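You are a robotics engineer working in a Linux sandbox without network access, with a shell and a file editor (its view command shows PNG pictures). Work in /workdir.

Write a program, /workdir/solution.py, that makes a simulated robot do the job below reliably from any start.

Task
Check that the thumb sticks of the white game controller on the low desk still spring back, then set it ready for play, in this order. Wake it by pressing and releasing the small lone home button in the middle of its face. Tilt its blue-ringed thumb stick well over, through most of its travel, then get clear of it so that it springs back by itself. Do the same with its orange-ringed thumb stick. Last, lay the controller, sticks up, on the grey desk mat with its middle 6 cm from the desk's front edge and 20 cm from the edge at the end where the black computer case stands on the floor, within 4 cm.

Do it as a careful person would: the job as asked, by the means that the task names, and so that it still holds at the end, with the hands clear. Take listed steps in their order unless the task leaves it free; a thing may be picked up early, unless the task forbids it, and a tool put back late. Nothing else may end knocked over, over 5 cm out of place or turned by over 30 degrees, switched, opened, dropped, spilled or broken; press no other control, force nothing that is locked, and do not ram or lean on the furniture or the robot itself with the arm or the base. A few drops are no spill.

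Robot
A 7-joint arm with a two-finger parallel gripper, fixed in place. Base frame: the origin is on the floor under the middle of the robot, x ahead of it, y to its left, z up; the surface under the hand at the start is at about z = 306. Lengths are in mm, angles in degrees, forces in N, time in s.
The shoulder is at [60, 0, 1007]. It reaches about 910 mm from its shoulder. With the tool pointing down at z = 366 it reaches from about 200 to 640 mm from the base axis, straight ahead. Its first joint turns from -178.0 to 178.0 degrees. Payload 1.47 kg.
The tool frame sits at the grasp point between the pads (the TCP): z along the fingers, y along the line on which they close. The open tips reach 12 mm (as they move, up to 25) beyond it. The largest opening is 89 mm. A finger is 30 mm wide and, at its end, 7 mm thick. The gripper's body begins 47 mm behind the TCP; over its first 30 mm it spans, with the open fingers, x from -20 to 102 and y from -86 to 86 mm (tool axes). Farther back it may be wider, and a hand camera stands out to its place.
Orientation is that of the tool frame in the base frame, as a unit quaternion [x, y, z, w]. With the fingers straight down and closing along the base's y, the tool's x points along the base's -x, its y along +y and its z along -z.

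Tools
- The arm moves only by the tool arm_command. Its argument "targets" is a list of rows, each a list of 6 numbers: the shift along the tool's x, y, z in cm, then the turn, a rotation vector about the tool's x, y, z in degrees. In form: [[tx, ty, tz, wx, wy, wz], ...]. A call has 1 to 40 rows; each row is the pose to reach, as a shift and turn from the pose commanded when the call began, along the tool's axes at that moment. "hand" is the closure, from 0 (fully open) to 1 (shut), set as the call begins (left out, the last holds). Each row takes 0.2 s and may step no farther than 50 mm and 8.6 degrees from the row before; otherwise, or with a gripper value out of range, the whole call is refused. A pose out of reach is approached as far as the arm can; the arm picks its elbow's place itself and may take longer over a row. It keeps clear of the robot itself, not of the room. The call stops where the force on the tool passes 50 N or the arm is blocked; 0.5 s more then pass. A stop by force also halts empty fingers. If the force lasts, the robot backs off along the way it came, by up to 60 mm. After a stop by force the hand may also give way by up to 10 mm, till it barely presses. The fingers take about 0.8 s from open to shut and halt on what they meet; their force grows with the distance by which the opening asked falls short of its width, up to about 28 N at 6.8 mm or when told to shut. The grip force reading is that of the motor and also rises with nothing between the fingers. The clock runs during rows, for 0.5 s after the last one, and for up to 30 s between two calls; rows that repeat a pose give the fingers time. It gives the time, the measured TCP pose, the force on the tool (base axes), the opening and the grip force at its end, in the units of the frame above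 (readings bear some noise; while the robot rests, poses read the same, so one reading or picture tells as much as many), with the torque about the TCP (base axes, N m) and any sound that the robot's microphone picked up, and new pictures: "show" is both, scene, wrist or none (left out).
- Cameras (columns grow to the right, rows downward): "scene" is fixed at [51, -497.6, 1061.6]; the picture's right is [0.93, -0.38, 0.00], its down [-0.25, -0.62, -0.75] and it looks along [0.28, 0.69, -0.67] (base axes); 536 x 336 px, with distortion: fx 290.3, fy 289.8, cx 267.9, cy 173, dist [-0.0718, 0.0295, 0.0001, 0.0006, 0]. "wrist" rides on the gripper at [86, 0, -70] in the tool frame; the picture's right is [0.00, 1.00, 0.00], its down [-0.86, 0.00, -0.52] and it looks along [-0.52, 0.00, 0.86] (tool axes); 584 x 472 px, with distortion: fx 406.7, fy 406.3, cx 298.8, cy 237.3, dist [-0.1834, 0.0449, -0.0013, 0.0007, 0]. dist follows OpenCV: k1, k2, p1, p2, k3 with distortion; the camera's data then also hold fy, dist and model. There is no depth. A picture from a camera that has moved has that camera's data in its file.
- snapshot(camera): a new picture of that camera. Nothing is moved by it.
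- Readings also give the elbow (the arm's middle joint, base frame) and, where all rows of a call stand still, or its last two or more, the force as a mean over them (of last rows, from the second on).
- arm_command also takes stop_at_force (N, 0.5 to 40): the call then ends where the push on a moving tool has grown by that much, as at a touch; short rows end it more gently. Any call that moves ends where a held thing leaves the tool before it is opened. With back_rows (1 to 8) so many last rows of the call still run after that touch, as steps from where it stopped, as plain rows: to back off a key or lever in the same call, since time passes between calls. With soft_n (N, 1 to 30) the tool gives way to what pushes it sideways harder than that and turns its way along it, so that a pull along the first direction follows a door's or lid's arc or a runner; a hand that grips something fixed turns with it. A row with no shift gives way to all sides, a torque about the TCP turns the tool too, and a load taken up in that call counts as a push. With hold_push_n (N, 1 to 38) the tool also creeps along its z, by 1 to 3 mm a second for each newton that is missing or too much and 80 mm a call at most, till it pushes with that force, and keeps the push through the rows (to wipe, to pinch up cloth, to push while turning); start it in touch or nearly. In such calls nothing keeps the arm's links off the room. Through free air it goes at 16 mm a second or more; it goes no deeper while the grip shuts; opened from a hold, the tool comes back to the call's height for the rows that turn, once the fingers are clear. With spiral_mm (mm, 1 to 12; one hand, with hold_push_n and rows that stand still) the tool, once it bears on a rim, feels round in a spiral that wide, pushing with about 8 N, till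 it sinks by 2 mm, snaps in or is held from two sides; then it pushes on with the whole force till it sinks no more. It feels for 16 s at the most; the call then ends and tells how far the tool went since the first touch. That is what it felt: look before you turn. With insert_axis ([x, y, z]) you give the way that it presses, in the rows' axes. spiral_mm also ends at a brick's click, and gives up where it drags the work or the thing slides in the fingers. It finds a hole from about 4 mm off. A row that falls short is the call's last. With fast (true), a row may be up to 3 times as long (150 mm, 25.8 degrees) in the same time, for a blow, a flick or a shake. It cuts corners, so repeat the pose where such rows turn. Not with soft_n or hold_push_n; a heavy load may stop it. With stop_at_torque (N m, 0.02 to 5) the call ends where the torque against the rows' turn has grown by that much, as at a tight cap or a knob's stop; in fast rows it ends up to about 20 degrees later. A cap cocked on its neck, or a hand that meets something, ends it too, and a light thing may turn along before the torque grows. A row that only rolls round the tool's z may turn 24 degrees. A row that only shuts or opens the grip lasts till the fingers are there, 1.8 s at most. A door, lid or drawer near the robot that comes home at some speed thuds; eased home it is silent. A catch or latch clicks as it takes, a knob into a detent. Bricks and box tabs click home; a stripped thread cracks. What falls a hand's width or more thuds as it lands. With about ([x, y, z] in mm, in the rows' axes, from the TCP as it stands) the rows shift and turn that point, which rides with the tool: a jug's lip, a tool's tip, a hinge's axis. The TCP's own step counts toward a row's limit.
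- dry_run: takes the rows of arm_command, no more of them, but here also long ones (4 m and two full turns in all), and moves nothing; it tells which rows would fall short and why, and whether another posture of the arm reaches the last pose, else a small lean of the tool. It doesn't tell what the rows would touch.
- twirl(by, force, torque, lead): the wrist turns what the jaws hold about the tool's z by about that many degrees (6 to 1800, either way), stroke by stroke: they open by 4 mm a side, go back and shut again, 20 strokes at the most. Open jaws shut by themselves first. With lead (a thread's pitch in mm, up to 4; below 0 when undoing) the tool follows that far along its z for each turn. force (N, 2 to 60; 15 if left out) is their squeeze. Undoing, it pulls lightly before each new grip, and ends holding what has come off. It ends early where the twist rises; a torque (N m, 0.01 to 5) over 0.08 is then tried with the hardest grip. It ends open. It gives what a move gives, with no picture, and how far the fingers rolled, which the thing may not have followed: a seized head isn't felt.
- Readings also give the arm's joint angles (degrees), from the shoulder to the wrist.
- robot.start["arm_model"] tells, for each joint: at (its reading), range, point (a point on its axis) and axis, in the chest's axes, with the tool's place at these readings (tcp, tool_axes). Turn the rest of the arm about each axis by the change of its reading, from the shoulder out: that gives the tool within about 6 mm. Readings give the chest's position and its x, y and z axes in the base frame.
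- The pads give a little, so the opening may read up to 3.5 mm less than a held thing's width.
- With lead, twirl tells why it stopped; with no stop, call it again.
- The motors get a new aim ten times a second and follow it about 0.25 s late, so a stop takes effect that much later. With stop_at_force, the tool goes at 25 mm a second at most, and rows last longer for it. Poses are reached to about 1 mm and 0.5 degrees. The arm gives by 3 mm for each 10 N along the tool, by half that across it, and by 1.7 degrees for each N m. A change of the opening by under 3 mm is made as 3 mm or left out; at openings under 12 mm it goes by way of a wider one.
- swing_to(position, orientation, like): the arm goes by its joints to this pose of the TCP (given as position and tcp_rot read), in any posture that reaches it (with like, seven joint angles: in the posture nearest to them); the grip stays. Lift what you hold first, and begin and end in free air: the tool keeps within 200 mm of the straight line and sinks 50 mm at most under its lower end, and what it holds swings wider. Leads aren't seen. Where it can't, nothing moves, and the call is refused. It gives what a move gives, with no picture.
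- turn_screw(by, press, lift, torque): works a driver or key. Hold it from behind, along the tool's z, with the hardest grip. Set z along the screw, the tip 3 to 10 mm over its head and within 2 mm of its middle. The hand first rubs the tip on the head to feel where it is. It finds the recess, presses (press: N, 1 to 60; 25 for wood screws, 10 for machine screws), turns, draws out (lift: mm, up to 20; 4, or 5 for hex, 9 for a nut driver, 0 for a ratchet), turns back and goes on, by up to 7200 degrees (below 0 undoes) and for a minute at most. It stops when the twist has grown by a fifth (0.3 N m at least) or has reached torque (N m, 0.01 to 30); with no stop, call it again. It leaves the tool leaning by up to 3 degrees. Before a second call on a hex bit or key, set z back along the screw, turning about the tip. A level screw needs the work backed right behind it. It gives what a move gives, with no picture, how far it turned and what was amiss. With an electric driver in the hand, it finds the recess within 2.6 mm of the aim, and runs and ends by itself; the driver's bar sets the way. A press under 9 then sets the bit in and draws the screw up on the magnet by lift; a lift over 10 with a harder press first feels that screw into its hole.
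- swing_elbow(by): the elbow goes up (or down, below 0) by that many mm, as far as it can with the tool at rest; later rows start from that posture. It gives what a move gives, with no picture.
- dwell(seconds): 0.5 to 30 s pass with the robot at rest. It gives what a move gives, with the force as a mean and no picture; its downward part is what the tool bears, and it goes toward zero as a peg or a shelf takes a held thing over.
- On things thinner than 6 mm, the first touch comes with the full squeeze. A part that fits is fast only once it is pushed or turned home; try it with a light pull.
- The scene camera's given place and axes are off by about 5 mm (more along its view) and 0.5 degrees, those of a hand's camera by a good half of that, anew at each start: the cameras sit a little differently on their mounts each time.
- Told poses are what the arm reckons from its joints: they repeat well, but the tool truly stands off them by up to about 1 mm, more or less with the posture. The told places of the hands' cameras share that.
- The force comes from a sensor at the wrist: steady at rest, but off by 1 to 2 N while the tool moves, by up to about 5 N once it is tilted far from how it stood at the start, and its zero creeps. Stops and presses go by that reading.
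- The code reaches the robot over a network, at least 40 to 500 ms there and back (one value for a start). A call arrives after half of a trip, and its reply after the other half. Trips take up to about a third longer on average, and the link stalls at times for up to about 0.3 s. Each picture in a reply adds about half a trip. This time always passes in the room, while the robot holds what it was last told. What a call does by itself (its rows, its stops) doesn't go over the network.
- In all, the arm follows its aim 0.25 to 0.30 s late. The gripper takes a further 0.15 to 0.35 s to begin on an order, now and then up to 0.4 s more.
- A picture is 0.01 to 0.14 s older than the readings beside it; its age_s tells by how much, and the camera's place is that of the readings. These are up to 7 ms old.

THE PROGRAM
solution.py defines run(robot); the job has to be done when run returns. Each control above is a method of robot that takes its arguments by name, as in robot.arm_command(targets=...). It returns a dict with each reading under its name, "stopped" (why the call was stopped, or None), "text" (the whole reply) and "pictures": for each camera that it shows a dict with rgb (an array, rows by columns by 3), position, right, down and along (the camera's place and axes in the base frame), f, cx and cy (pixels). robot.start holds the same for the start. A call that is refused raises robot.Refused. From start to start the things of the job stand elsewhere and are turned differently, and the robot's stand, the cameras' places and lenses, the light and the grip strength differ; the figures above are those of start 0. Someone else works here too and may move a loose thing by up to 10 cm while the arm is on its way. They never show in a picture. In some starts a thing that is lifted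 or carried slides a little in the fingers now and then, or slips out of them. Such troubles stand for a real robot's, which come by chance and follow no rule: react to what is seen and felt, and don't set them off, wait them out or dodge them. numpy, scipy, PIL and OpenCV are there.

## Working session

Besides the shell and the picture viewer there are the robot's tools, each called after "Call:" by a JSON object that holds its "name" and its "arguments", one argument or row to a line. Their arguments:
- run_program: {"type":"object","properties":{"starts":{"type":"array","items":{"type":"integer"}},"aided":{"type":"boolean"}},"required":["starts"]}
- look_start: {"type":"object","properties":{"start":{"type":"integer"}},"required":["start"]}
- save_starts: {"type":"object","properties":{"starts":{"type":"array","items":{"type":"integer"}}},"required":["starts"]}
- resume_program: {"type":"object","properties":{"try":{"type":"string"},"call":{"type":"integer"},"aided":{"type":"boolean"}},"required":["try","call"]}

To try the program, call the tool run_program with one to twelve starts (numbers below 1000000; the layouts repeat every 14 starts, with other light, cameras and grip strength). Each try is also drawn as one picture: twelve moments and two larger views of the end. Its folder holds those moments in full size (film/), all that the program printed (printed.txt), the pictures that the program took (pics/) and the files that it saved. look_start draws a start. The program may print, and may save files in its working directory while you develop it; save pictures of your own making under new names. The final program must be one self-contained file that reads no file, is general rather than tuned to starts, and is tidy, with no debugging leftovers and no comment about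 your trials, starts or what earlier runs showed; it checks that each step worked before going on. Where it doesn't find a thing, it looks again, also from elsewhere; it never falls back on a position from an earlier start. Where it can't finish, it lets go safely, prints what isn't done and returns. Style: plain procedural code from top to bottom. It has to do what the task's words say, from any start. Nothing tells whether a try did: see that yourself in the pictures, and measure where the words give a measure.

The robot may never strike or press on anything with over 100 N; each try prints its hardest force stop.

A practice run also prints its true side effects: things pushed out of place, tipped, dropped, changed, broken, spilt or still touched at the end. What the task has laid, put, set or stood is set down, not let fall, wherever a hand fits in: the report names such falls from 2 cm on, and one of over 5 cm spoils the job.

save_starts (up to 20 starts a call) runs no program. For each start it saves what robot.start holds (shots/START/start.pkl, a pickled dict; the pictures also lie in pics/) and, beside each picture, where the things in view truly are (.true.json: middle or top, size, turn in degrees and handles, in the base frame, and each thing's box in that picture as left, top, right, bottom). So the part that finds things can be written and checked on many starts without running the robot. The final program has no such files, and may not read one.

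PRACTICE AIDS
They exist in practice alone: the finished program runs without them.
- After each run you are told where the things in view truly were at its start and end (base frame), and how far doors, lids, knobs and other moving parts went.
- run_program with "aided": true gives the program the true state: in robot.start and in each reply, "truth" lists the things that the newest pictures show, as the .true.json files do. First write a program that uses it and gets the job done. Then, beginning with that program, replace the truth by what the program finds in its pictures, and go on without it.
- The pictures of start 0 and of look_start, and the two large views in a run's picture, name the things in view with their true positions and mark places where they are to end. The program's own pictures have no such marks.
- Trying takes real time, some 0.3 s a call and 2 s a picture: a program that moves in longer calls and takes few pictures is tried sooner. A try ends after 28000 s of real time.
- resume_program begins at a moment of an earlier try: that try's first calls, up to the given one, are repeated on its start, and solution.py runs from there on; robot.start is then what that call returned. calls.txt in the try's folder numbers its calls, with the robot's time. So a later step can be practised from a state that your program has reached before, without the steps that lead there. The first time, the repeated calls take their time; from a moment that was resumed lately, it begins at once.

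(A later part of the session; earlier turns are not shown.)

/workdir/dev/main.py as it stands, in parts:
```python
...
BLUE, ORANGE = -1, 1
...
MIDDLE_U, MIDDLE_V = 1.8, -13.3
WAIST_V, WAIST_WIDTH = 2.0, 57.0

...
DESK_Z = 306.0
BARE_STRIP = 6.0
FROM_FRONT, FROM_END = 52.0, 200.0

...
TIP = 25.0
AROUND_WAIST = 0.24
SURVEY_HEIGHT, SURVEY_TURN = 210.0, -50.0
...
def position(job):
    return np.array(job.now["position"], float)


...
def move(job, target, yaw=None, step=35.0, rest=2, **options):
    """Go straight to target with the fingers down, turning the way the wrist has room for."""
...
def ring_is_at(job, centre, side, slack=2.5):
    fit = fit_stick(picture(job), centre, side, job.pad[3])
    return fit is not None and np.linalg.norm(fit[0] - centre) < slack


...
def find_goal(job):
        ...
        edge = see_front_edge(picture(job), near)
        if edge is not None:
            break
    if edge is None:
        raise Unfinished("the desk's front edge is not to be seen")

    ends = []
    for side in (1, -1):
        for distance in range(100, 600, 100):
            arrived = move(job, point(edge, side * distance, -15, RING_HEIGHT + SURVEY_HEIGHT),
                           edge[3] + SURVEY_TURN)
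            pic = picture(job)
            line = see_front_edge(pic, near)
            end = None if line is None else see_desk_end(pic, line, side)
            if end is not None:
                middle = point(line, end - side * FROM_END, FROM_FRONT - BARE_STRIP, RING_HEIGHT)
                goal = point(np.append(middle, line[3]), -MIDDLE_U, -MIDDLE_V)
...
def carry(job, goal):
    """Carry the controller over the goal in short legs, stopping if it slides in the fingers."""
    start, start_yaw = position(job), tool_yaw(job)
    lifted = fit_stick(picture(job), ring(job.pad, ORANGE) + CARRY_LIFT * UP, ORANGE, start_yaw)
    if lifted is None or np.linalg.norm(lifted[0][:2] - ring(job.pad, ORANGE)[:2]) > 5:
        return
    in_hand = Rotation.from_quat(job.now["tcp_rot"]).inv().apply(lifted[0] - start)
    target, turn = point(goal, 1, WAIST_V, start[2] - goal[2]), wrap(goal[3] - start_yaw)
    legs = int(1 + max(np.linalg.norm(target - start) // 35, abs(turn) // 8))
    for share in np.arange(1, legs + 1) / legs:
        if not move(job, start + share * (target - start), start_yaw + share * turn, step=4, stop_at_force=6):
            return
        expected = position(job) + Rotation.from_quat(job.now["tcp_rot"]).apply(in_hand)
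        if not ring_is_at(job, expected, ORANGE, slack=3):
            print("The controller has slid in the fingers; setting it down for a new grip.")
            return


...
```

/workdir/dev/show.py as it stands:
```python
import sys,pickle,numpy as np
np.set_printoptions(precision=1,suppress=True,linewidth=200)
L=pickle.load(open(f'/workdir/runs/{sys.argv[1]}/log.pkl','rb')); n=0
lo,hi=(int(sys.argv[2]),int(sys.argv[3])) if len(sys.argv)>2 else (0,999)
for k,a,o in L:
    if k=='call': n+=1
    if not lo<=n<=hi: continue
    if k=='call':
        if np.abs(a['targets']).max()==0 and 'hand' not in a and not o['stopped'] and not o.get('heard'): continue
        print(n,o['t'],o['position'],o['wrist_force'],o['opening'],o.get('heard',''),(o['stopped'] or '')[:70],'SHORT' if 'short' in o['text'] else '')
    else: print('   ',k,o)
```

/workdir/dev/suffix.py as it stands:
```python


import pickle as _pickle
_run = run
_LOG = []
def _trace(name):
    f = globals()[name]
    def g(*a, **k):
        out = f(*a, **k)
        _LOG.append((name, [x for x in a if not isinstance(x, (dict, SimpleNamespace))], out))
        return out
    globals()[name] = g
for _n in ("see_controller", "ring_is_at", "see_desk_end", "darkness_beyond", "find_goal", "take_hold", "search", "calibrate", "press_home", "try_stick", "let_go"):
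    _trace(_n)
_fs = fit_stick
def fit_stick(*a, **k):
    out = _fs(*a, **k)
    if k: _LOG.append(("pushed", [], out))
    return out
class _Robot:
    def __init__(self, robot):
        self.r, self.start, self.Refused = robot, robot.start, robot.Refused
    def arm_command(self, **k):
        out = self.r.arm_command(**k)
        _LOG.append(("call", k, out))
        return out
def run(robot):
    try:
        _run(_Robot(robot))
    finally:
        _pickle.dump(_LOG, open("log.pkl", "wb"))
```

```bash
cd /workdir && python3 dev/show.py 009_start20
```

```text
1 1.3 [420.6, 68.2, 588.6] [0.0, 0.0, 0.0] 88.8   
    see_controller [454.1 139.1 351.5 -44.9]
2 3.4 [386.8, 118.2, 561.3] [0.3, -0.1, 0.4] 88.8   
    see_controller [453.6 139.9 351.7 -44.8]
    search [453.6 139.9 351.7 -44.8]
4 9.7 [422.6, 130.3, 535.4] [0.3, -0.1, 0.6] 88.8   
5 14.2 [453.1, 140.0, 511.5] [0.0, -0.1, 0.1] 88.8   
    see_controller [451.2 139.3 351.1 -44.8]
7 19.8 [452.0, 138.9, 481.2] [0.1, -0.1, 0.0] 88.8   
    see_controller [451.3 135.7 350.4 -44.9]
9 24.1 [437.9, 148.3, 440.6] [0.3, -0.2, -0.2] 88.8   
    see_controller [450.4 138.1 350.2 -44.8]
    calibrate None
11 27.5 [438.0, 148.6, 470.5] [0.3, 0.1, 0.0] 88.8   
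12 30.1 [403.8, 88.5, 561.2] [0.1, -0.1, 0.1] 88.8   
14 33.7 [470.6, 13.4, 560.2] [0.5, -0.5, -0.3] 88.8   
    see_desk_end None
16 37.6 [540.7, -57.5, 560.8] [0.3, -0.3, 0.0] 88.8   
    see_desk_end 328.0
    darkness_beyond 0.6324537
    find_goal [542.1  47.2 350.8 -44.8]
18 42.9 [540.6, -57.5, 560.7] [0.2, 0.0, -0.1] 0.0   
19 45.6 [436.0, 155.6, 422.5] [0.3, -0.3, 0.2] 0.0   
    see_controller [452.9 137.9 350.1 -44.9]
21 49.0 [462.3, 147.8, 400.1] [0.2, -0.3, 0.0] 0.0   
    ring_is_at True
23 53.0 [462.9, 148.0, 383.9] [0.0, -0.8, 0.5] 0.0   
    ring_is_at True
25 55.7 [462.9, 148.2, 382.7] [0.3, -0.4, 0.7] 0.0   
26 57.1 [463.0, 148.0, 382.0] [0.1, -0.5, 0.4] 0.0   
27 58.5 [463.0, 148.1, 380.8] [0.5, -0.4, 0.2] 0.0   
28 59.9 [463.1, 148.2, 379.5] [0.4, -0.6, 0.2] 0.0   
29 61.2 [463.0, 147.9, 378.5] [0.2, -0.6, 0.2] 0.0   
30 62.6 [463.3, 148.2, 377.0] [0.4, -1.0, 1.3] 0.0 click  
31 64.0 [463.4, 148.2, 376.7] [-0.3, -1.0, 3.2] 0.0   
32 65.4 [463.5, 148.3, 376.6] [-1.1, -1.5, 5.4] 0.0   
33 67.2 [462.7, 147.4, 403.1] [0.3, -0.5, -0.1] 0.0   
    press_home None
34 68.6 [435.0, 156.2, 422.3] [0.4, -0.8, 0.0] 0.0   
    see_controller [452.9 137.8 350.4 -44.9]
36 71.6 [415.7, 148.0, 404.0] [0.4, -0.3, 0.1] 0.0   
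    ring_is_at True
38 75.2 [415.0, 148.4, 382.6] [-0.4, -0.4, 0.1] 0.0   
    ring_is_at True
40 79.0 [424.3, 158.1, 382.4] [-0.5, -0.7, -0.1] 0.0 thud  
    pushed (array([433.2, 157.9, 350.4]), np.float64(18.653870532809258))
41 81.0 [424.4, 158.2, 407.0] [0.3, -0.6, 0.0] 0.0   
42 82.3 [435.8, 155.6, 422.2] [0.1, -0.3, 0.1] 0.0   
    see_controller [453.2 138.6 350.1 -45.5]
    try_stick None
44 85.5 [435.0, 156.4, 422.1] [0.5, -0.5, -0.2] 0.0   
    see_controller [453.2 138.3 350.2 -45.5]
46 88.7 [455.0, 108.5, 404.6] [0.0, -0.6, 0.3] 0.0   
    ring_is_at True
48 92.2 [454.6, 109.0, 382.1] [0.1, -0.6, 0.4] 0.0   
    ring_is_at True
50 96.3 [464.7, 118.3, 381.8] [0.1, -1.0, 0.1] 0.0 thud  
    pushed (array([473.2, 118. , 350.2]), np.float64(19.675033315823136))
51 98.2 [465.0, 118.4, 407.6] [0.3, -0.3, 0.0] 0.0   
52 99.8 [435.8, 156.2, 422.1] [0.1, -0.4, -0.1] 0.0   
    see_controller [454.3 138.9 350.  -44. ]
    try_stick None
54 102.9 [436.8, 157.0, 422.2] [-0.1, -0.6, -0.2] 0.0   
    see_controller [454.4 138.8 350.3 -44.1]
56 107.5 [436.6, 157.1, 422.1] [-0.1, -0.6, 0.0] 66.8   
57 109.1 [456.4, 138.7, 396.6] [0.3, -0.6, -0.1] 66.8   
    ring_is_at True
59 114.0 [456.3, 139.8, 351.3] [0.1, -0.7, 0.0] 66.8   
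60 116.8 [457.2, 140.6, 352.5] [0.7, 1.5, 2.9] 57.2   
61 118.8 [456.8, 139.8, 360.9] [0.1, -1.0, -2.4] 57.2   
    take_hold True
63 122.5 [473.6, 122.6, 361.7] [0.1, -0.9, 0.2] 57.2  stopped in row 8: the force on the tool changed by as much as was aske 
64 123.7 [473.6, 122.5, 361.6] [0.6, -0.5, 0.3] 57.2  stopped in row 2: the force on the tool changed by as much as was aske 
65 126.3 [473.5, 122.5, 361.6] [0.1, -0.9, 0.1] 67.6   
66 128.7 [472.3, 122.1, 422.2] [0.0, -0.5, -0.1] 67.6   
    let_go None
67 130.1 [454.4, 139.7, 422.4] [-0.2, -0.5, -0.1] 67.6   
    see_controller [464.5 121.7 350.2 -44.2]
69 133.1 [466.8, 122.3, 396.9] [0.1, -0.7, -0.1] 67.6   
    ring_is_at True
71 138.1 [466.5, 122.1, 350.4] [0.0, -0.3, 0.2] 67.6   
72 140.6 [467.0, 122.4, 351.6] [0.6, -0.6, 2.5] 57.2   
73 142.6 [466.5, 122.1, 360.6] [0.4, -0.7, -2.3] 57.2   
    take_hold True
75 146.6 [485.8, 103.5, 360.5] [0.2, -0.4, -2.5] 57.2   
    ring_is_at True
77 150.5 [505.3, 85.6, 360.6] [-0.1, -0.6, -2.7] 57.2   
    ring_is_at True
79 154.4 [524.3, 66.2, 360.2] [0.0, -0.6, -2.0] 57.2   
    ring_is_at True
81 158.4 [543.9, 48.1, 360.5] [-0.1, -0.4, -2.4] 57.2   
    ring_is_at True
83 162.9 [544.0, 47.9, 351.8] [0.2, -0.5, -2.2] 57.2  stopped in row 12: the force on the tool changed by as much as was ask 
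84 165.5 [544.3, 47.8, 351.7] [0.1, -0.7, 0.0] 67.2   
85 167.9 [543.7, 49.0, 422.3] [-0.1, -1.0, 0.2] 67.2   
    let_go None
86 169.3 [524.1, 64.2, 421.9] [0.2, -0.8, 0.3] 67.2   
    see_controller [538.5  43.9 350.1 -44.5]
88 173.5 [524.4, 63.9, 506.1] [0.4, -0.5, 0.2] 67.2   
```

View /workdir/runs/009_start20/film.png

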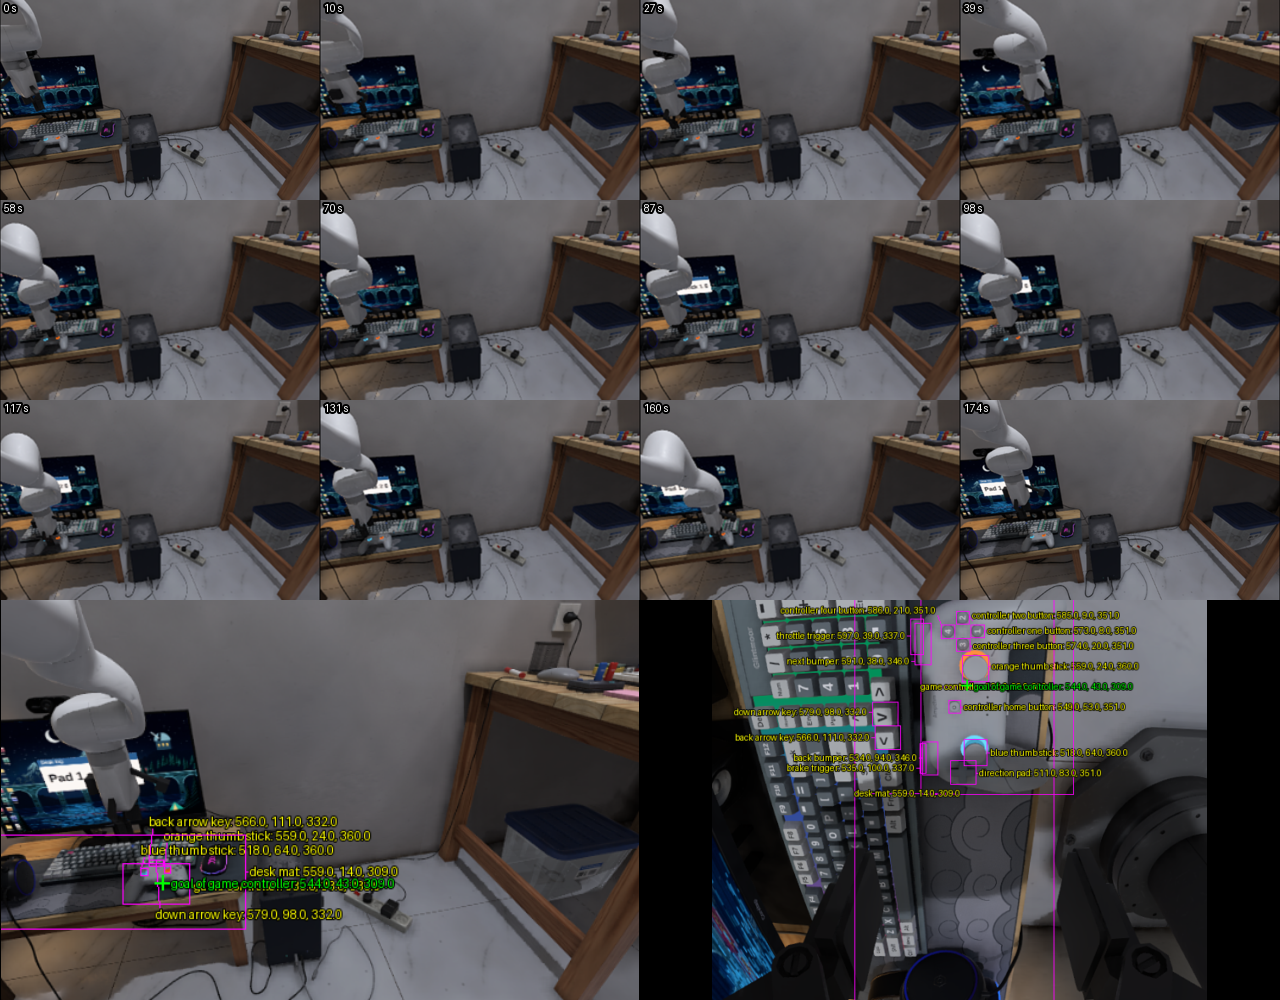

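```bash
cd /workdir && ls runs/009_start20/film && cat > /tmp/a.py <<'E'
import sys,pickle,numpy as np,cv2,glob; sys.path.insert(0,'/workdir/dev')
import main as S
L=pickle.load(open('runs/009_start20/log.pkl','rb')); C=[o for k,a,o in L if k=='call']
ims=[C[i-1]['pictures']['wrist']['rgb'] for i in(58,62,76)]
F=sorted(glob.glob('runs/009_start20/film/*'))
fs=[cv2.imread(f)[...,::-1] for f in F]; print([f.shape for f in fs])
fs=[cv2.resize(f[60:260,0:200],(292,292)) for f in fs[5:11]]
cv2.imwrite('dev/a.png',np.vstack([np.hstack(ims),np.hstack(fs)])[...,::-1])
E
python3 /tmp/a.py
```

```text
00_0s.png
01_10s.png
02_27s.png
03_39s.png
04_58s.png
05_70s.png
06_87s.png
07_98s.png
08_117s.png
09_131s.png
10_160s.png
11_174s.png
[(400, 640, 3), (400, 640, 3), (400, 640, 3), (400, 640, 3), (400, 640, 3), (400, 640, 3), (400, 640, 3), (400, 640, 3), (400, 640, 3), (400, 640, 3), (400, 640, 3), (400, 640, 3)]
```

View /workdir/dev/a.png

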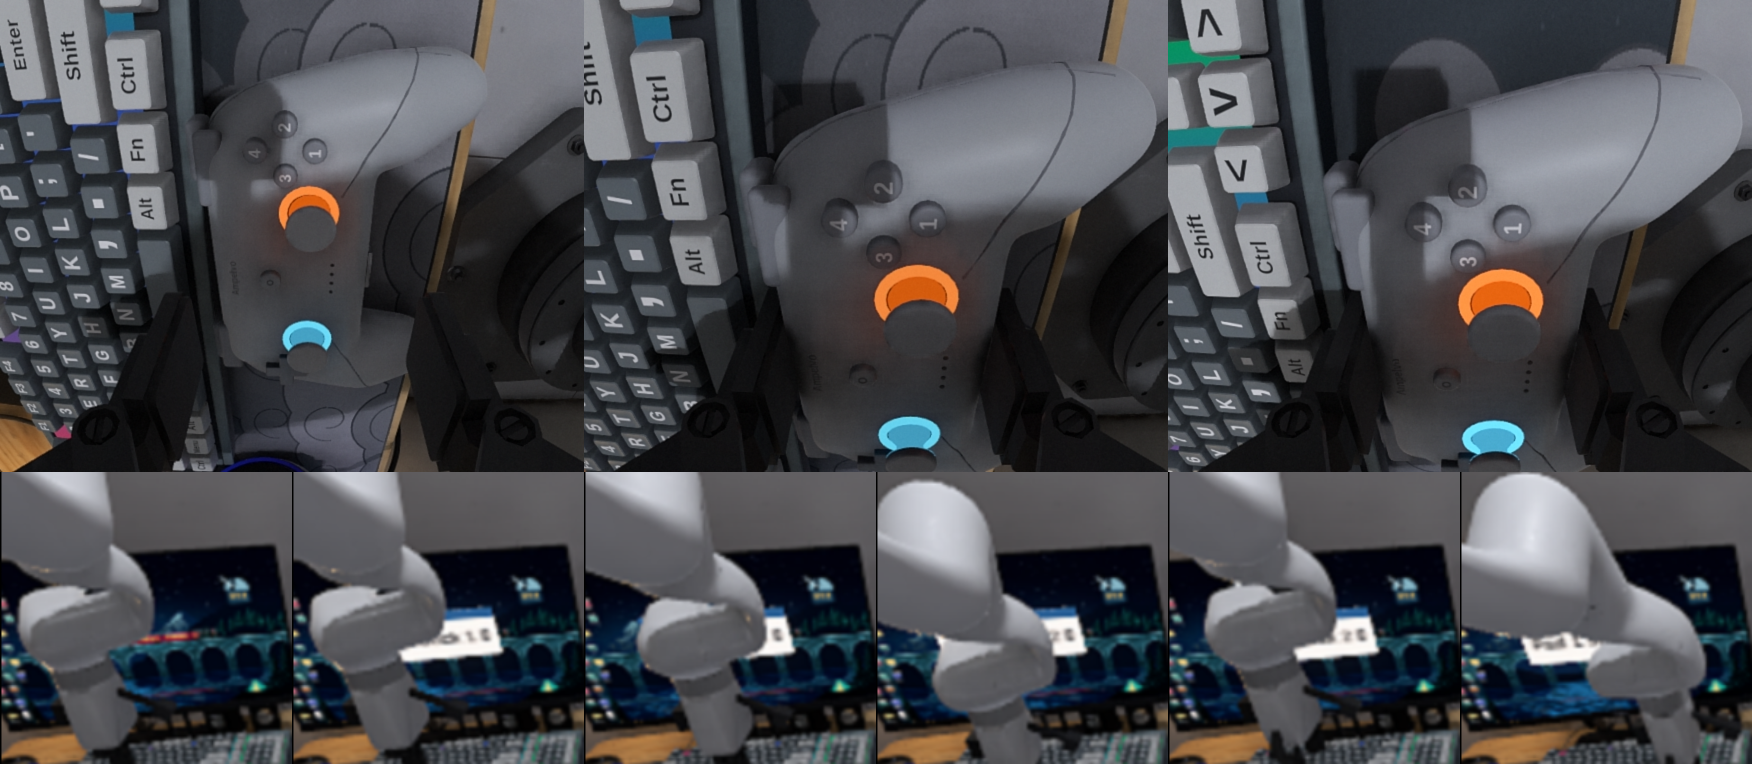

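```bash
cd /workdir && python3 - <<'E'
s=open('dev/main.py').read()
s=s.replace("WAIST_V, WAIST_WIDTH = 2.0, 57.0","WAIST_V, WAIST_WIDTH = 6.3, 57.0")
s=s.replace("BARE_STRIP = 6.0","BARE_STRIP = 3.0").replace("52.0, 200.0","51.0, 200.0").replace("AROUND_WAIST = 0.24","AROUND_WAIST = 0.26")
s=s.replace('''        if not move(job, start + share * (target - start), start_yaw + share * turn, step=4, stop_at_force=6):
            return
        expected = position(job) + Rotation.from_quat(job.now["tcp_rot"]).apply(in_hand)
        if not ring_is_at(job, expected, ORANGE, slack=3):
            print("The controller has slid in the fingers; setting it down for a new grip.")
''','''        free = move(job, start + share * (target - start), start_yaw + share * turn, step=4, stop_at_force=6)
        expected = position(job) + Rotation.from_quat(job.now["tcp_rot"]).apply(in_hand)
        if not (free and ring_is_at(job, expected, ORANGE, slack=3)):
            print("The controller has slid or met something; setting it down for a new grip.")
''')
s=s.replace("range(100, 600, 100)","range(190 if side > 0 else 100, 600, 100)")
open('dev/main.py','w').write(s)
E
cat dev/main.py dev/suffix.py > solution.py
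```

```text
(no output)
```

Call:
{"name": "run_program", "arguments": {
  "starts": [101,102,103,104,105,106]
}}

```text
start 101: the program ran to its end; ended at 148 s after 80 calls; force stops 0; side effects: none; picture: runs/010_start101/film.png
truly, at the start (base frame, mm): controller home button middle [464.0, 146.0, 351.0], slid to -0.0 (shut 0.0, open 2.0); blue thumb stick middle [433.0, 158.0, 360.0], turned to -0.0 degrees (shut 0.0, open 22.0); orange thumb stick middle [473.0, 118.0, 360.0], turned to -0.0 degrees (shut 0.0, open 22.0); game controller middle [445.0, 127.0, 330.0], turned -45.0 degrees; desk mat top [559.0, 14.0, 309.0], turned -45.0 degrees; direction pad middle [426.0, 177.0, 351.0], slid to -0.0 (shut 0.0, open 2.0); monitor screen middle [581.0, 283.0, 524.0], turned to -0.0 degrees (shut -4.0, open 15.0); controller three button middle [488.0, 114.0, 351.0], slid to -0.0 (shut 0.0, open 2.0); controller one button middle [487.0, 102.0, 351.0], slid to -0.0 (shut 0.0, open 2.0); controller four button middle [500.0, 114.0, 351.0], slid to -0.0 (shut 0.0, open 2.0); controller two button middle [499.0, 102.0, 351.0], slid to -0.0 (shut 0.0, open 2.0); back bumper middle [449.0, 188.0, 346.0], slid to -0.0 (shut 0.0, open 1.0); next bumper middle [505.0, 131.0, 346.0], slid to -0.0 (shut 0.0, open 1.0); brake trigger middle [450.0, 194.0, 337.0], slid to -0.0 (shut 0.0, open 4.0); second alt key middle [513.0, 166.0, 332.0], slid to -0.0 (shut 0.0, open 4.0); space key middle [464.0, 217.0, 332.0], slid to -0.0 (shut 0.0, open 4.0)
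truly, at the end (base frame, mm): controller home button middle [557.0, 54.0, 351.0], slid to -0.0 (shut 0.0, open 2.0); blue thumb stick middle [526.0, 65.0, 360.0], turned to -0.1 degrees (shut 0.0, open 22.0); orange thumb stick middle [566.0, 25.0, 360.0], turned to -0.1 degrees (shut 0.0, open 22.0); game controller middle [538.0, 34.0, 330.0], turned -45.0 degrees; desk mat top [559.0, 14.0, 309.0], turned -45.0 degrees; direction pad middle [518.0, 85.0, 351.0], slid to -0.0 (shut 0.0, open 2.0); back bumper middle [542.0, 95.0, 346.0], slid to -0.0 (shut 0.0, open 1.0); controller three button middle [581.0, 21.0, 351.0], slid to -0.0 (shut 0.0, open 2.0); controller one button middle [580.0, 9.0, 351.0], slid to -0.0 (shut 0.0, open 2.0); controller four button middle [593.0, 22.0, 351.0], slid to -0.0 (shut 0.0, open 2.0); brake trigger middle [542.0, 101.0, 337.0], slid to -0.0 (shut 0.0, open 4.0); controller two button middle [592.0, 10.0, 351.0], slid to -0.0 (shut 0.0, open 2.0); next bumper middle [598.0, 39.0, 346.0], slid to -0.0 (shut 0.0, open 1.0); back arrow key middle [566.0, 111.0, 332.0], slid to -0.0 (shut 0.0, open 4.0); down arrow key middle [579.0, 98.0, 332.0], slid to -0.0 (shut 0.0, open 4.0); forward arrow key middle [592.0, 84.0, 332.0], slid to -0.0 (shut 0.0, open 4.0)
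truly, parts that move: controller home button slides from 0 (shut) to 2 (open) mm: -0 at the start, -0 to 1.5 on the way, -0 at the end; blue thumb stick turns from 0 (shut) to 22 (open) degrees: -0 at the start, -1.1 to 22 on the way, -0.1 at the end; orange thumb stick turns from 0 (shut) to 22 (open) degrees: -0 at the start, -1.4 to 21.9 on the way, -0.1 at the end; direction pad slides from 0 (shut) to 2 (open) mm: -0 at the start, -0 to -0 on the way, -0 at the end; monitor screen turns from -4 (shut) to 15 (open) degrees: -0 at the start, -0 to -0 on the way, -0 at the end; controller three button slides from 0 (shut) to 2 (open) mm: -0 at the start, -0 to -0 on the way, -0 at the end; controller one button slides from 0 (shut) to 2 (open) mm: -0 at the start, -0 to -0 on the way, -0 at the end; controller four button slides from 0 (shut) to 2 (open) mm: -0 at the start, -0 to -0 on the way, -0 at the end
Done: the controller is awake, both sticks spring back, and it lies at its place.

start 102: the program ran to its end; ended at 148 s after 81 calls; force stops 0; side effects: none; picture: runs/010_start102/film.png
truly, at the start (base frame, mm): controller home button middle [464.0, 217.0, 351.0], slid to -0.0 (shut 0.0, open 2.0); blue thumb stick middle [433.0, 229.0, 360.0], turned to -0.0 degrees (shut 0.0, open 22.0); orange thumb stick middle [473.0, 189.0, 360.0], turned to -0.0 degrees (shut 0.0, open 22.0); game controller middle [445.0, 198.0, 330.0], turned -45.0 degrees; desk mat top [559.0, 85.0, 309.0], turned -45.0 degrees; lamp plug middle [13.0, 495.0, 500.0], turned 39.0 degrees; headset middle [286.0, 431.0, 370.0], turned -45.0 degrees; extension lead plug middle [52.0, 527.0, 760.0], turned 39.0 degrees; headset volume wheel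 middle [303.0, 338.0, 336.0], turned to 120.0 degrees (shut 0.0, open 240.0); lamp cord middle [116.0, 491.0, 359.0]; control key middle [383.0, 371.0, 332.0], slid to -0.0 (shut 0.0, open 4.0); menu key middle [400.0, 355.0, 332.0], slid to -0.0 (shut 0.0, open 4.0); shift key middle [403.0, 378.0, 333.0], slid to -0.0 (shut 0.0, open 4.0); alt key middle [416.0, 338.0, 332.0], slid to -0.0 (shut 0.0, open 4.0); direction pad middle [426.0, 248.0, 351.0], slid to -0.0 (shut 0.0, open 2.0); caps lock key middle [413.0, 394.0, 334.0], slid to -0.0 (shut 0.0, open 4.0)
truly, at the end (base frame, mm): controller home button middle [559.0, 126.0, 351.0], slid to -0.0 (shut 0.0, open 2.0); blue thumb stick middle [527.0, 137.0, 360.0], turned to -0.1 degrees (shut 0.0, open 22.0); orange thumb stick middle [568.0, 97.0, 360.0], turned to -0.0 degrees (shut 0.0, open 22.0); game controller middle [540.0, 106.0, 330.0], turned -45.0 degrees; desk mat top [559.0, 85.0, 309.0], turned -45.0 degrees; direction pad middle [520.0, 157.0, 351.0], slid to -0.0 (shut 0.0, open 2.0); back bumper middle [543.0, 167.0, 346.0], slid to -0.0 (shut 0.0, open 1.0); controller three button middle [583.0, 93.0, 351.0], slid to -0.0 (shut 0.0, open 2.0); controller one button middle [582.0, 81.0, 351.0], slid to -0.0 (shut 0.0, open 2.0); controller four button middle [595.0, 94.0, 351.0], slid to -0.0 (shut 0.0, open 2.0); brake trigger middle [544.0, 174.0, 337.0], slid to -0.0 (shut 0.0, open 4.0); controller two button middle [594.0, 82.0, 351.0], slid to -0.0 (shut 0.0, open 2.0); next bumper middle [600.0, 111.0, 346.0], slid to -0.0 (shut 0.0, open 1.0); back arrow key middle [566.0, 182.0, 332.0], slid to -0.0 (shut 0.0, open 4.0); down arrow key middle [579.0, 169.0, 332.0], slid to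 -0.0 (shut 0.0, open 4.0); forward arrow key middle [592.0, 155.0, 332.0], slid to -0.0 (shut 0.0, open 4.0)
truly, parts that move: controller home button slides from 0 (shut) to 2 (open) mm: -0 at the start, -0 to 1.5 on the way, -0 at the end; blue thumb stick turns from 0 (shut) to 22 (open) degrees: -0 at the start, -1.3 to 22 on the way, -0.1 at the end; orange thumb stick turns from 0 (shut) to 22 (open) degrees: -0 at the start, -0 to 22 on the way, -0 at the end; headset volume wheel turns from 0 (shut) to 240 (open) degrees: 120 at the start, 120 to 120 on the way, 120 at the end; control key slides from 0 (shut) to 4 (open) mm: -0 at the start, -0 to -0 on the way, -0 at the end; menu key slides from 0 (shut) to 4 (open) mm: -0 at the start, -0 to -0 on the way, -0 at the end; shift key slides from 0 (shut) to 4 (open) mm: -0 at the start, -0 to -0 on the way, -0 at the end; alt key slides from 0 (shut) to 4 (open) mm: -0 at the start, -0 to -0 on the way, -0 at the end
Done: the controller is awake, both sticks spring back, and it lies at its place.

start 103: the program ran to its end; ended at 150 s after 79 calls; force stops 0; side effects: none; picture: runs/010_start103/film.png
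truly, at the start (base frame, mm): controller home button middle [499.0, 182.0, 351.0], slid to -0.0 (shut 0.0, open 2.0); blue thumb stick middle [468.0, 194.0, 360.0], turned to -0.0 degrees (shut 0.0, open 22.0); orange thumb stick middle [508.0, 154.0, 360.0], turned to -0.0 degrees (shut 0.0, open 22.0); game controller middle [480.0, 163.0, 330.0], turned -45.0 degrees; desk mat top [594.0, 50.0, 309.0], turned -45.0 degrees; headset volume wheel middle [339.0, 303.0, 336.0], turned to 120.0 degrees (shut 0.0, open 240.0); headset middle [321.0, 396.0, 370.0], turned -45.0 degrees; direction pad middle [461.0, 213.0, 351.0], slid to -0.0 (shut 0.0, open 2.0); back bumper middle [484.0, 223.0, 346.0], slid to -0.0 (shut 0.0, open 1.0); control key middle [419.0, 336.0, 332.0], slid to -0.0 (shut 0.0, open 4.0); menu key middle [435.0, 319.0, 332.0], slid to -0.0 (shut 0.0, open 4.0); alt key middle [451.0, 303.0, 332.0], slid to -0.0 (shut 0.0, open 4.0); brake trigger middle [485.0, 230.0, 337.0], slid to -0.0 (shut 0.0, open 4.0); shift key middle [439.0, 342.0, 333.0], slid to -0.0 (shut 0.0, open 4.0); letter z key middle [460.0, 320.0, 333.0], slid to -0.0 (shut 0.0, open 4.0); letter x key middle [472.0, 307.0, 333.0], slid to -0.0 (shut 0.0, open 4.0)
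truly, at the end (base frame, mm): controller home button middle [593.0, 89.0, 351.0], slid to -0.0 (shut 0.0, open 2.0); blue thumb stick middle [561.0, 101.0, 360.0], turned to -0.2 degrees (shut 0.0, open 22.0); orange thumb stick middle [602.0, 61.0, 360.0], turned to -0.2 degrees (shut 0.0, open 22.0); game controller middle [573.0, 70.0, 330.0], turned -45.0 degrees; desk mat top [594.0, 50.0, 309.0], turned -45.0 degrees; direction pad middle [554.0, 120.0, 351.0], slid to -0.0 (shut 0.0, open 2.0); back bumper middle [577.0, 131.0, 346.0], slid to -0.0 (shut 0.0, open 1.0); controller three button middle [617.0, 57.0, 351.0], slid to -0.0 (shut 0.0, open 2.0); controller one button middle [616.0, 45.0, 351.0], slid to -0.0 (shut 0.0, open 2.0); controller four button middle [629.0, 58.0, 351.0], slid to -0.0 (shut 0.0, open 2.0); brake trigger middle [578.0, 137.0, 337.0], slid to -0.0 (shut 0.0, open 4.0); controller two button middle [628.0, 46.0, 351.0], slid to -0.0 (shut 0.0, open 2.0); next bumper middle [634.0, 74.0, 346.0], slid to -0.0 (shut 0.0, open 1.0); down arrow key middle [614.0, 133.0, 332.0], slid to -0.0 (shut 0.0, open 4.0); back arrow key middle [601.0, 147.0, 332.0], slid to -0.0 (shut 0.0, open 4.0); forward arrow key middle [627.0, 120.0, 332.0], slid to -0.0 (shut 0.0, open 4.0)
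truly, parts that move: controller home button slides from 0 (shut) to 2 (open) mm: -0 at the start, -0 to 1.5 on the way, -0 at the end; blue thumb stick turns from 0 (shut) to 22 (open) degrees: -0 at the start, -0.8 to 22 on the way, -0.2 at the end; orange thumb stick turns from 0 (shut) to 22 (open) degrees: -0 at the start, -1.1 to 22 on the way, -0.2 at the end; headset volume wheel turns from 0 (shut) to 240 (open) degrees: 120 at the start, 120 to 120 on the way, 120 at the end; direction pad slides from 0 (shut) to 2 (open) mm: -0 at the start, -0 to -0 on the way, -0 at the end; back bumper slides from 0 (shut) to 1 (open) mm: -0 at the start, -0 to -0 on the way, -0 at the end; control key slides from 0 (shut) to 4 (open) mm: -0 at the start, -0 to -0 on the way, -0 at the end; menu key slides from 0 (shut) to 4 (open) mm: -0 at the start, -0 to -0 on the way, -0 at the end
Done: the controller is awake, both sticks spring back, and it lies at its place.

start 104: the program ran to its end; ended at 152 s after 75 calls; force stops 0; side effects: none; picture: runs/010_start104/film.png
truly, at the start (base frame, mm): controller home button middle [464.0, 147.0, 351.0], slid to -0.0 (shut 0.0, open 2.0); blue thumb stick middle [433.0, 159.0, 360.0], turned to -0.0 degrees (shut 0.0, open 22.0); orange thumb stick middle [473.0, 118.0, 360.0], turned to -0.0 degrees (shut 0.0, open 22.0); game controller middle [445.0, 127.0, 330.0], turned -45.0 degrees; desk mat top [559.0, 14.0, 309.0], turned -45.0 degrees; webcam middle [547.0, 329.0, 695.0], turned -45.0 degrees; webcam head middle [543.0, 324.0, 739.0], turned to -0.0 degrees (shut -60.0, open 60.0); monitor screen middle [581.0, 283.0, 524.0], turned to -0.0 degrees (shut -4.0, open 15.0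); headset middle [286.0, 361.0, 370.0], turned -45.0 degrees; tab key middle [425.0, 338.0, 335.0], slid to -0.0 (shut 0.0, open 4.0); accent key middle [435.0, 354.0, 336.0], slid to -0.0 (shut 0.0, open 4.0); caps lock key middle [413.0, 323.0, 334.0], slid to -0.0 (shut 0.0, open 4.0); control key middle [383.0, 301.0, 332.0], slid to -0.0 (shut 0.0, open 4.0); shift key middle [403.0, 307.0, 333.0], slid to -0.0 (shut 0.0, open 4.0); escape key middle [451.0, 369.0, 337.0], slid to -0.0 (shut 0.0, open 4.0); one key middle [448.0, 340.0, 336.0], slid to -0.0 (shut 0.0, open 4.0)
truly, at the end (base frame, mm): controller home button middle [558.0, 55.0, 351.0], slid to -0.0 (shut 0.0, open 2.0); blue thumb stick middle [527.0, 67.0, 360.0], turned to -0.2 degrees (shut 0.0, open 22.0); orange thumb stick middle [568.0, 27.0, 360.0], turned to -0.1 degrees (shut 0.0, open 22.0); game controller middle [539.0, 36.0, 330.0], turned -45.0 degrees; desk mat top [559.0, 14.0, 309.0], turned -45.0 degrees; direction pad middle [520.0, 86.0, 351.0], slid to -0.0 (shut 0.0, open 2.0); back bumper middle [543.0, 96.0, 346.0], slid to -0.0 (shut 0.0, open 1.0); controller three button middle [583.0, 22.0, 351.0], slid to -0.0 (shut 0.0, open 2.0); controller one button middle [582.0, 10.0, 351.0], slid to -0.0 (shut 0.0, open 2.0); controller four button middle [595.0, 23.0, 351.0], slid to -0.0 (shut 0.0, open 2.0); brake trigger middle [544.0, 103.0, 337.0], slid to -0.0 (shut 0.0, open 4.0); controller two button middle [594.0, 11.0, 351.0], slid to -0.0 (shut 0.0, open 2.0); next bumper middle [600.0, 40.0, 346.0], slid to -0.0 (shut 0.0, open 1.0); back arrow key middle [566.0, 111.0, 332.0], slid to -0.0 (shut 0.0, open 4.0); down arrow key middle [579.0, 98.0, 332.0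], slid to -0.0 (shut 0.0, open 4.0); forward arrow key middle [592.0, 85.0, 332.0], slid to -0.0 (shut 0.0, open 4.0)
truly, parts that move: controller home button slides from 0 (shut) to 2 (open) mm: -0 at the start, -0 to -0 on the way, -0 at the end; blue thumb stick turns from 0 (shut) to 22 (open) degrees: -0 at the start, -1 to 21.3 on the way, -0.2 at the end; orange thumb stick turns from 0 (shut) to 22 (open) degrees: -0 at the start, -1.4 to 22 on the way, -0.1 at the end; webcam head turns from -60 (shut) to 60 (open) degrees: -0 at the start, -0 to -0 on the way, -0 at the end; monitor screen turns from -4 (shut) to 15 (open) degrees: -0 at the start, -0 to -0 on the way, -0 at the end; tab key slides from 0 (shut) to 4 (open) mm: -0 at the start, -0 to -0 on the way, -0 at the end; accent key slides from 0 (shut) to 4 (open) mm: -0 at the start, -0 to -0 on the way, -0 at the end; caps lock key slides from 0 (shut) to 4 (open) mm: -0 at the start, -0 to -0 on the way, -0 at the end
Done: the controller is awake, both sticks spring back, and it lies at its place.

start 105: the program ran to its end; ended at 146 s after 77 calls; force stops 0; side effects: none; picture: runs/010_start105/film.png
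truly, at the start (base frame, mm): controller home button middle [464.0, 217.0, 351.0], slid to -0.0 (shut 0.0, open 2.0); blue thumb stick middle [433.0, 229.0, 360.0], turned to -0.0 degrees (shut 0.0, open 22.0); orange thumb stick middle [473.0, 189.0, 360.0], turned to -0.0 degrees (shut 0.0, open 22.0); game controller middle [445.0, 198.0, 330.0], turned -45.0 degrees; desk mat top [559.0, 85.0, 309.0], turned -45.0 degrees; webcam middle [547.0, 400.0, 695.0], turned -45.0 degrees; webcam head middle [543.0, 395.0, 739.0], turned to -0.0 degrees (shut -60.0, open 60.0); monitor screen middle [581.0, 354.0, 524.0], turned to -0.0 degrees (shut -4.0, open 15.0); direction pad middle [426.0, 248.0, 351.0], slid to -0.0 (shut 0.0, open 2.0); back bumper middle [449.0, 259.0, 346.0], slid to -0.0 (shut 0.0, open 1.0); headset middle [286.0, 431.0, 370.0], turned -45.0 degrees; brake trigger middle [449.0, 265.0, 337.0], slid to -0.0 (shut 0.0, open 4.0); alt key middle [416.0, 338.0, 332.0], slid to -0.0 (shut 0.0, open 4.0); menu key middle [400.0, 355.0, 332.0], slid to -0.0 (shut 0.0, open 4.0); control key middle [383.0, 371.0, 332.0], slid to -0.0 (shut 0.0, open 4.0); letter x key middle [437.0, 342.0, 333.0], slid to -0.0 (shut 0.0, open 4.0)
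truly, at the end (base frame, mm): controller home button middle [558.0, 123.0, 351.0], slid to -0.0 (shut 0.0, open 2.0); blue thumb stick middle [526.0, 135.0, 360.0], turned to -0.1 degrees (shut 0.0, open 22.0); orange thumb stick middle [567.0, 95.0, 360.0], turned to -0.1 degrees (shut 0.0, open 22.0); game controller middle [538.0, 104.0, 330.0], turned -45.0 degrees; desk mat top [559.0, 85.0, 309.0], turned -45.0 degrees; direction pad middle [519.0, 154.0, 351.0], slid to -0.0 (shut 0.0, open 2.0); back bumper middle [542.0, 165.0, 346.0], slid to -0.0 (shut 0.0, open 1.0); controller three button middle [582.0, 91.0, 351.0], slid to -0.0 (shut 0.0, open 2.0); controller one button middle [581.0, 79.0, 351.0], slid to -0.0 (shut 0.0, open 2.0); controller four button middle [594.0, 91.0, 351.0], slid to -0.0 (shut 0.0, open 2.0); brake trigger middle [543.0, 171.0, 337.0], slid to -0.0 (shut 0.0, open 4.0); controller two button middle [593.0, 79.0, 351.0], slid to -0.0 (shut 0.0, open 2.0); next bumper middle [599.0, 108.0, 346.0], slid to -0.0 (shut 0.0, open 1.0); down arrow key middle [579.0, 169.0, 332.0], slid to -0.0 (shut 0.0, open 4.0); back arrow key middle [566.0, 182.0, 332.0], slid to -0.0 (shut 0.0, open 4.0); forward arrow key middle [592.0, 155.0, 332.0], slid to -0.0 (shut 0.0, open 4.0)
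truly, parts that move: controller home button slides from 0 (shut) to 2 (open) mm: -0 at the start, -0 to -0 on the way, -0 at the end; blue thumb stick turns from 0 (shut) to 22 (open) degrees: -0 at the start, -1.2 to 21 on the way, -0.1 at the end; orange thumb stick turns from 0 (shut) to 22 (open) degrees: -0 at the start, -1.4 to 22 on the way, -0.1 at the end; webcam head turns from -60 (shut) to 60 (open) degrees: -0 at the start, -0 to -0 on the way, -0 at the end; monitor screen turns from -4 (shut) to 15 (open) degrees: -0 at the start, -0 to -0 on the way, -0 at the end; direction pad slides from 0 (shut) to 2 (open) mm: -0 at the start, -0 to -0 on the way, -0 at the end; back bumper slides from 0 (shut) to 1 (open) mm: -0 at the start, -0 to -0 on the way, -0 at the end; brake trigger slides from 0 (shut) to 4 (open) mm: -0 at the start, -0 to -0 on the way, -0 at the end
Done: the controller is awake, both sticks spring back, and it lies at its place.

start 106: the program ran to its end; ended at 141 s after 79 calls; force stops 0; side effects: none; picture: runs/010_start106/film.png
truly, at the start (base frame, mm): controller home button middle [499.0, 182.0, 351.0], slid to -0.0 (shut 0.0, open 2.0); blue thumb stick middle [468.0, 194.0, 360.0], turned to -0.0 degrees (shut 0.0, open 22.0); orange thumb stick middle [508.0, 154.0, 360.0], turned to -0.0 degrees (shut 0.0, open 22.0); game controller middle [480.0, 163.0, 330.0], turned -45.0 degrees; desk mat top [594.0, 50.0, 309.0], turned -45.0 degrees; lamp cord middle [152.0, 455.0, 359.0]; headset middle [321.0, 396.0, 370.0], turned -45.0 degrees; control key middle [419.0, 336.0, 332.0], slid to -0.0 (shut 0.0, open 4.0); clamp lamp button middle [297.0, 521.0, 266.0], slid to -0.0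 (shut 0.0, open 2.0); shift key middle [439.0, 342.0, 333.0], slid to -0.0 (shut 0.0, open 4.0); caps lock key middle [449.0, 358.0, 334.0], slid to -0.0 (shut 0.0, open 4.0); tab key middle [461.0, 373.0, 335.0], slid to -0.0 (shut 0.0, open 4.0); accent key middle [471.0, 389.0, 336.0], slid to -0.0 (shut 0.0, open 4.0); webcam middle [582.0, 365.0, 695.0], turned -45.0 degrees; menu key middle [435.0, 319.0, 332.0], slid to -0.0 (shut 0.0, open 4.0); escape key middle [486.0, 404.0, 337.0], slid to -0.0 (shut 0.0, open 4.0)
truly, at the end (base frame, mm): controller home button middle [593.0, 89.0, 351.0], slid to -0.0 (shut 0.0, open 2.0); blue thumb stick middle [562.0, 101.0, 360.0], turned to -0.2 degrees (shut 0.0, open 22.0); orange thumb stick middle [603.0, 61.0, 360.0], turned to -0.1 degrees (shut 0.0, open 22.0); game controller middle [574.0, 70.0, 330.0], turned -45.0 degrees; desk mat top [594.0, 50.0, 309.0], turned -45.0 degrees; direction pad middle [555.0, 120.0, 351.0], slid to -0.0 (shut 0.0, open 2.0); back bumper middle [578.0, 131.0, 346.0], slid to -0.0 (shut 0.0, open 1.0); controller three button middle [618.0, 57.0, 351.0], slid to -0.0 (shut 0.0, open 2.0); controller one button middle [617.0, 45.0, 351.0], slid to -0.0 (shut 0.0, open 2.0); controller four button middle [630.0, 57.0, 351.0], slid to -0.0 (shut 0.0, open 2.0); brake trigger middle [579.0, 137.0, 337.0], slid to -0.0 (shut 0.0, open 4.0); controller two button middle [629.0, 45.0, 351.0], slid to -0.0 (shut 0.0, open 2.0); next bumper middle [635.0, 74.0, 346.0], slid to -0.0 (shut 0.0, open 1.0); down arrow key middle [614.0, 133.0, 332.0], slid to -0.0 (shut 0.0, open 4.0); back arrow key middle [601.0, 147.0, 332.0], slid to -0.0 (shut 0.0, open 4.0); forward arrow key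 middle [627.0, 120.0, 332.0], slid to -0.0 (shut 0.0, open 4.0)
truly, parts that move: controller home button slides from 0 (shut) to 2 (open) mm: -0 at the start, -0 to 1.5 on the way, -0 at the end; blue thumb stick turns from 0 (shut) to 22 (open) degrees: -0 at the start, -0.7 to 22 on the way, -0.2 at the end; orange thumb stick turns from 0 (shut) to 22 (open) degrees: -0 at the start, -1.2 to 22 on the way, -0.1 at the end; control key slides from 0 (shut) to 4 (open) mm: -0 at the start, -0 to -0 on the way, -0 at the end; clamp lamp button slides from 0 (shut) to 2 (open) mm: -0 at the start, -0 to -0 on the way, -0 at the end; shift key slides from 0 (shut) to 4 (open) mm: -0 at the start, -0 to -0 on the way, -0 at the end; caps lock key slides from 0 (shut) to 4 (open) mm: -0 at the start, -0 to -0 on the way, -0 at the end; tab key slides from 0 (shut) to 4 (open) mm: -0 at the start, -0 to -0 on the way, -0 at the end
Done: the controller is awake, both sticks spring back, and it lies at its place.
```

```bash
cd /workdir && cat > dev/brief.py <<'E'
import sys,pickle,glob,numpy as np
for d in sorted(glob.glob(f'/workdir/runs/{sys.argv[1]}_start*')):
    L=pickle.load(open(d+'/log.pkl','rb')); C=[o for k,a,o in L if k=='call']
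    g=lambda n:[o for k,a,o in L if k==n]
    print(d.split('_')[-1],'heard',[(i+1,c['heard']) for i,c in enumerate(C) if c.get('heard')],'stops',[i+1 for i,c in enumerate(C) if c['stopped']],'short',[i+1 for i,c in enumerate(C) if 'short' in c['text']],
     'Fmax',round(max(np.linalg.norm(c['wrist_force']) for c in C),1),'none',sum(o is None for o in g('see_controller')),'ringfail',sum(not o for o in g('ring_is_at')),'search',len(g('search')),'grips',len(g('take_hold')),
     'lean',[None if o is None else round(o[1]) for o in g('pushed')],'dark',[round(float(x),2) for x in g('darkness_beyond')],'elbowz',min(c['elbow'][2] for c in C),'j6',max(c['joint angles'][5] for c in C))
E
python3 dev/brief.py 010; cat > /tmp/a.py <<'E'
import cv2,glob,numpy as np
ims=[cv2.imread(sorted(glob.glob(d+'/film/*'))[-1]) for d in sorted(glob.glob('runs/010_start*'))]
cv2.imwrite('dev/a.png',np.vstack([np.hstack(ims[:3]),np.hstack(ims[3:])]))
E
python3 /tmp/a.py
```

```text
start101 heard [(34, 'click'), (44, 'thud'), (54, 'thud')] stops [75] short [] Fmax 8.8 none 0 ringfail 0 search 1 grips 1 lean [20, 19] dark [0.57] elbowz 920.1 j6 22.7
start102 heard [(36, 'click'), (45, 'thud'), (55, 'thud')] stops [76] short [] Fmax 5.7 none 0 ringfail 0 search 1 grips 1 lean [20, 20] dark [0.58] elbowz 918.0 j6 20.0
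start103 heard [(33, 'click'), (43, 'thud'), (53, 'thud')] stops [74] short [] Fmax 5.9 none 0 ringfail 0 search 1 grips 1 lean [19, 19] dark [0.59] elbowz 882.2 j6 41.6
start104 heard [(30, 'click'), (39, 'thud'), (49, 'thud')] stops [70] short [] Fmax 6.0 none 0 ringfail 0 search 1 grips 1 lean [19, 20] dark [0.58] elbowz 911.0 j6 33.7
start105 heard [(32, 'click'), (41, 'thud'), (51, 'thud')] stops [72] short [] Fmax 5.6 none 0 ringfail 0 search 1 grips 1 lean [20, 21] dark [0.58] elbowz 911.9 j6 28.4
start106 heard [(34, 'click'), (43, 'thud'), (53, 'thud')] stops [74] short [] Fmax 5.9 none 0 ringfail 0 search 1 grips 1 lean [20, 20] dark [0.58] elbowz 881.1 j6 41.3
```

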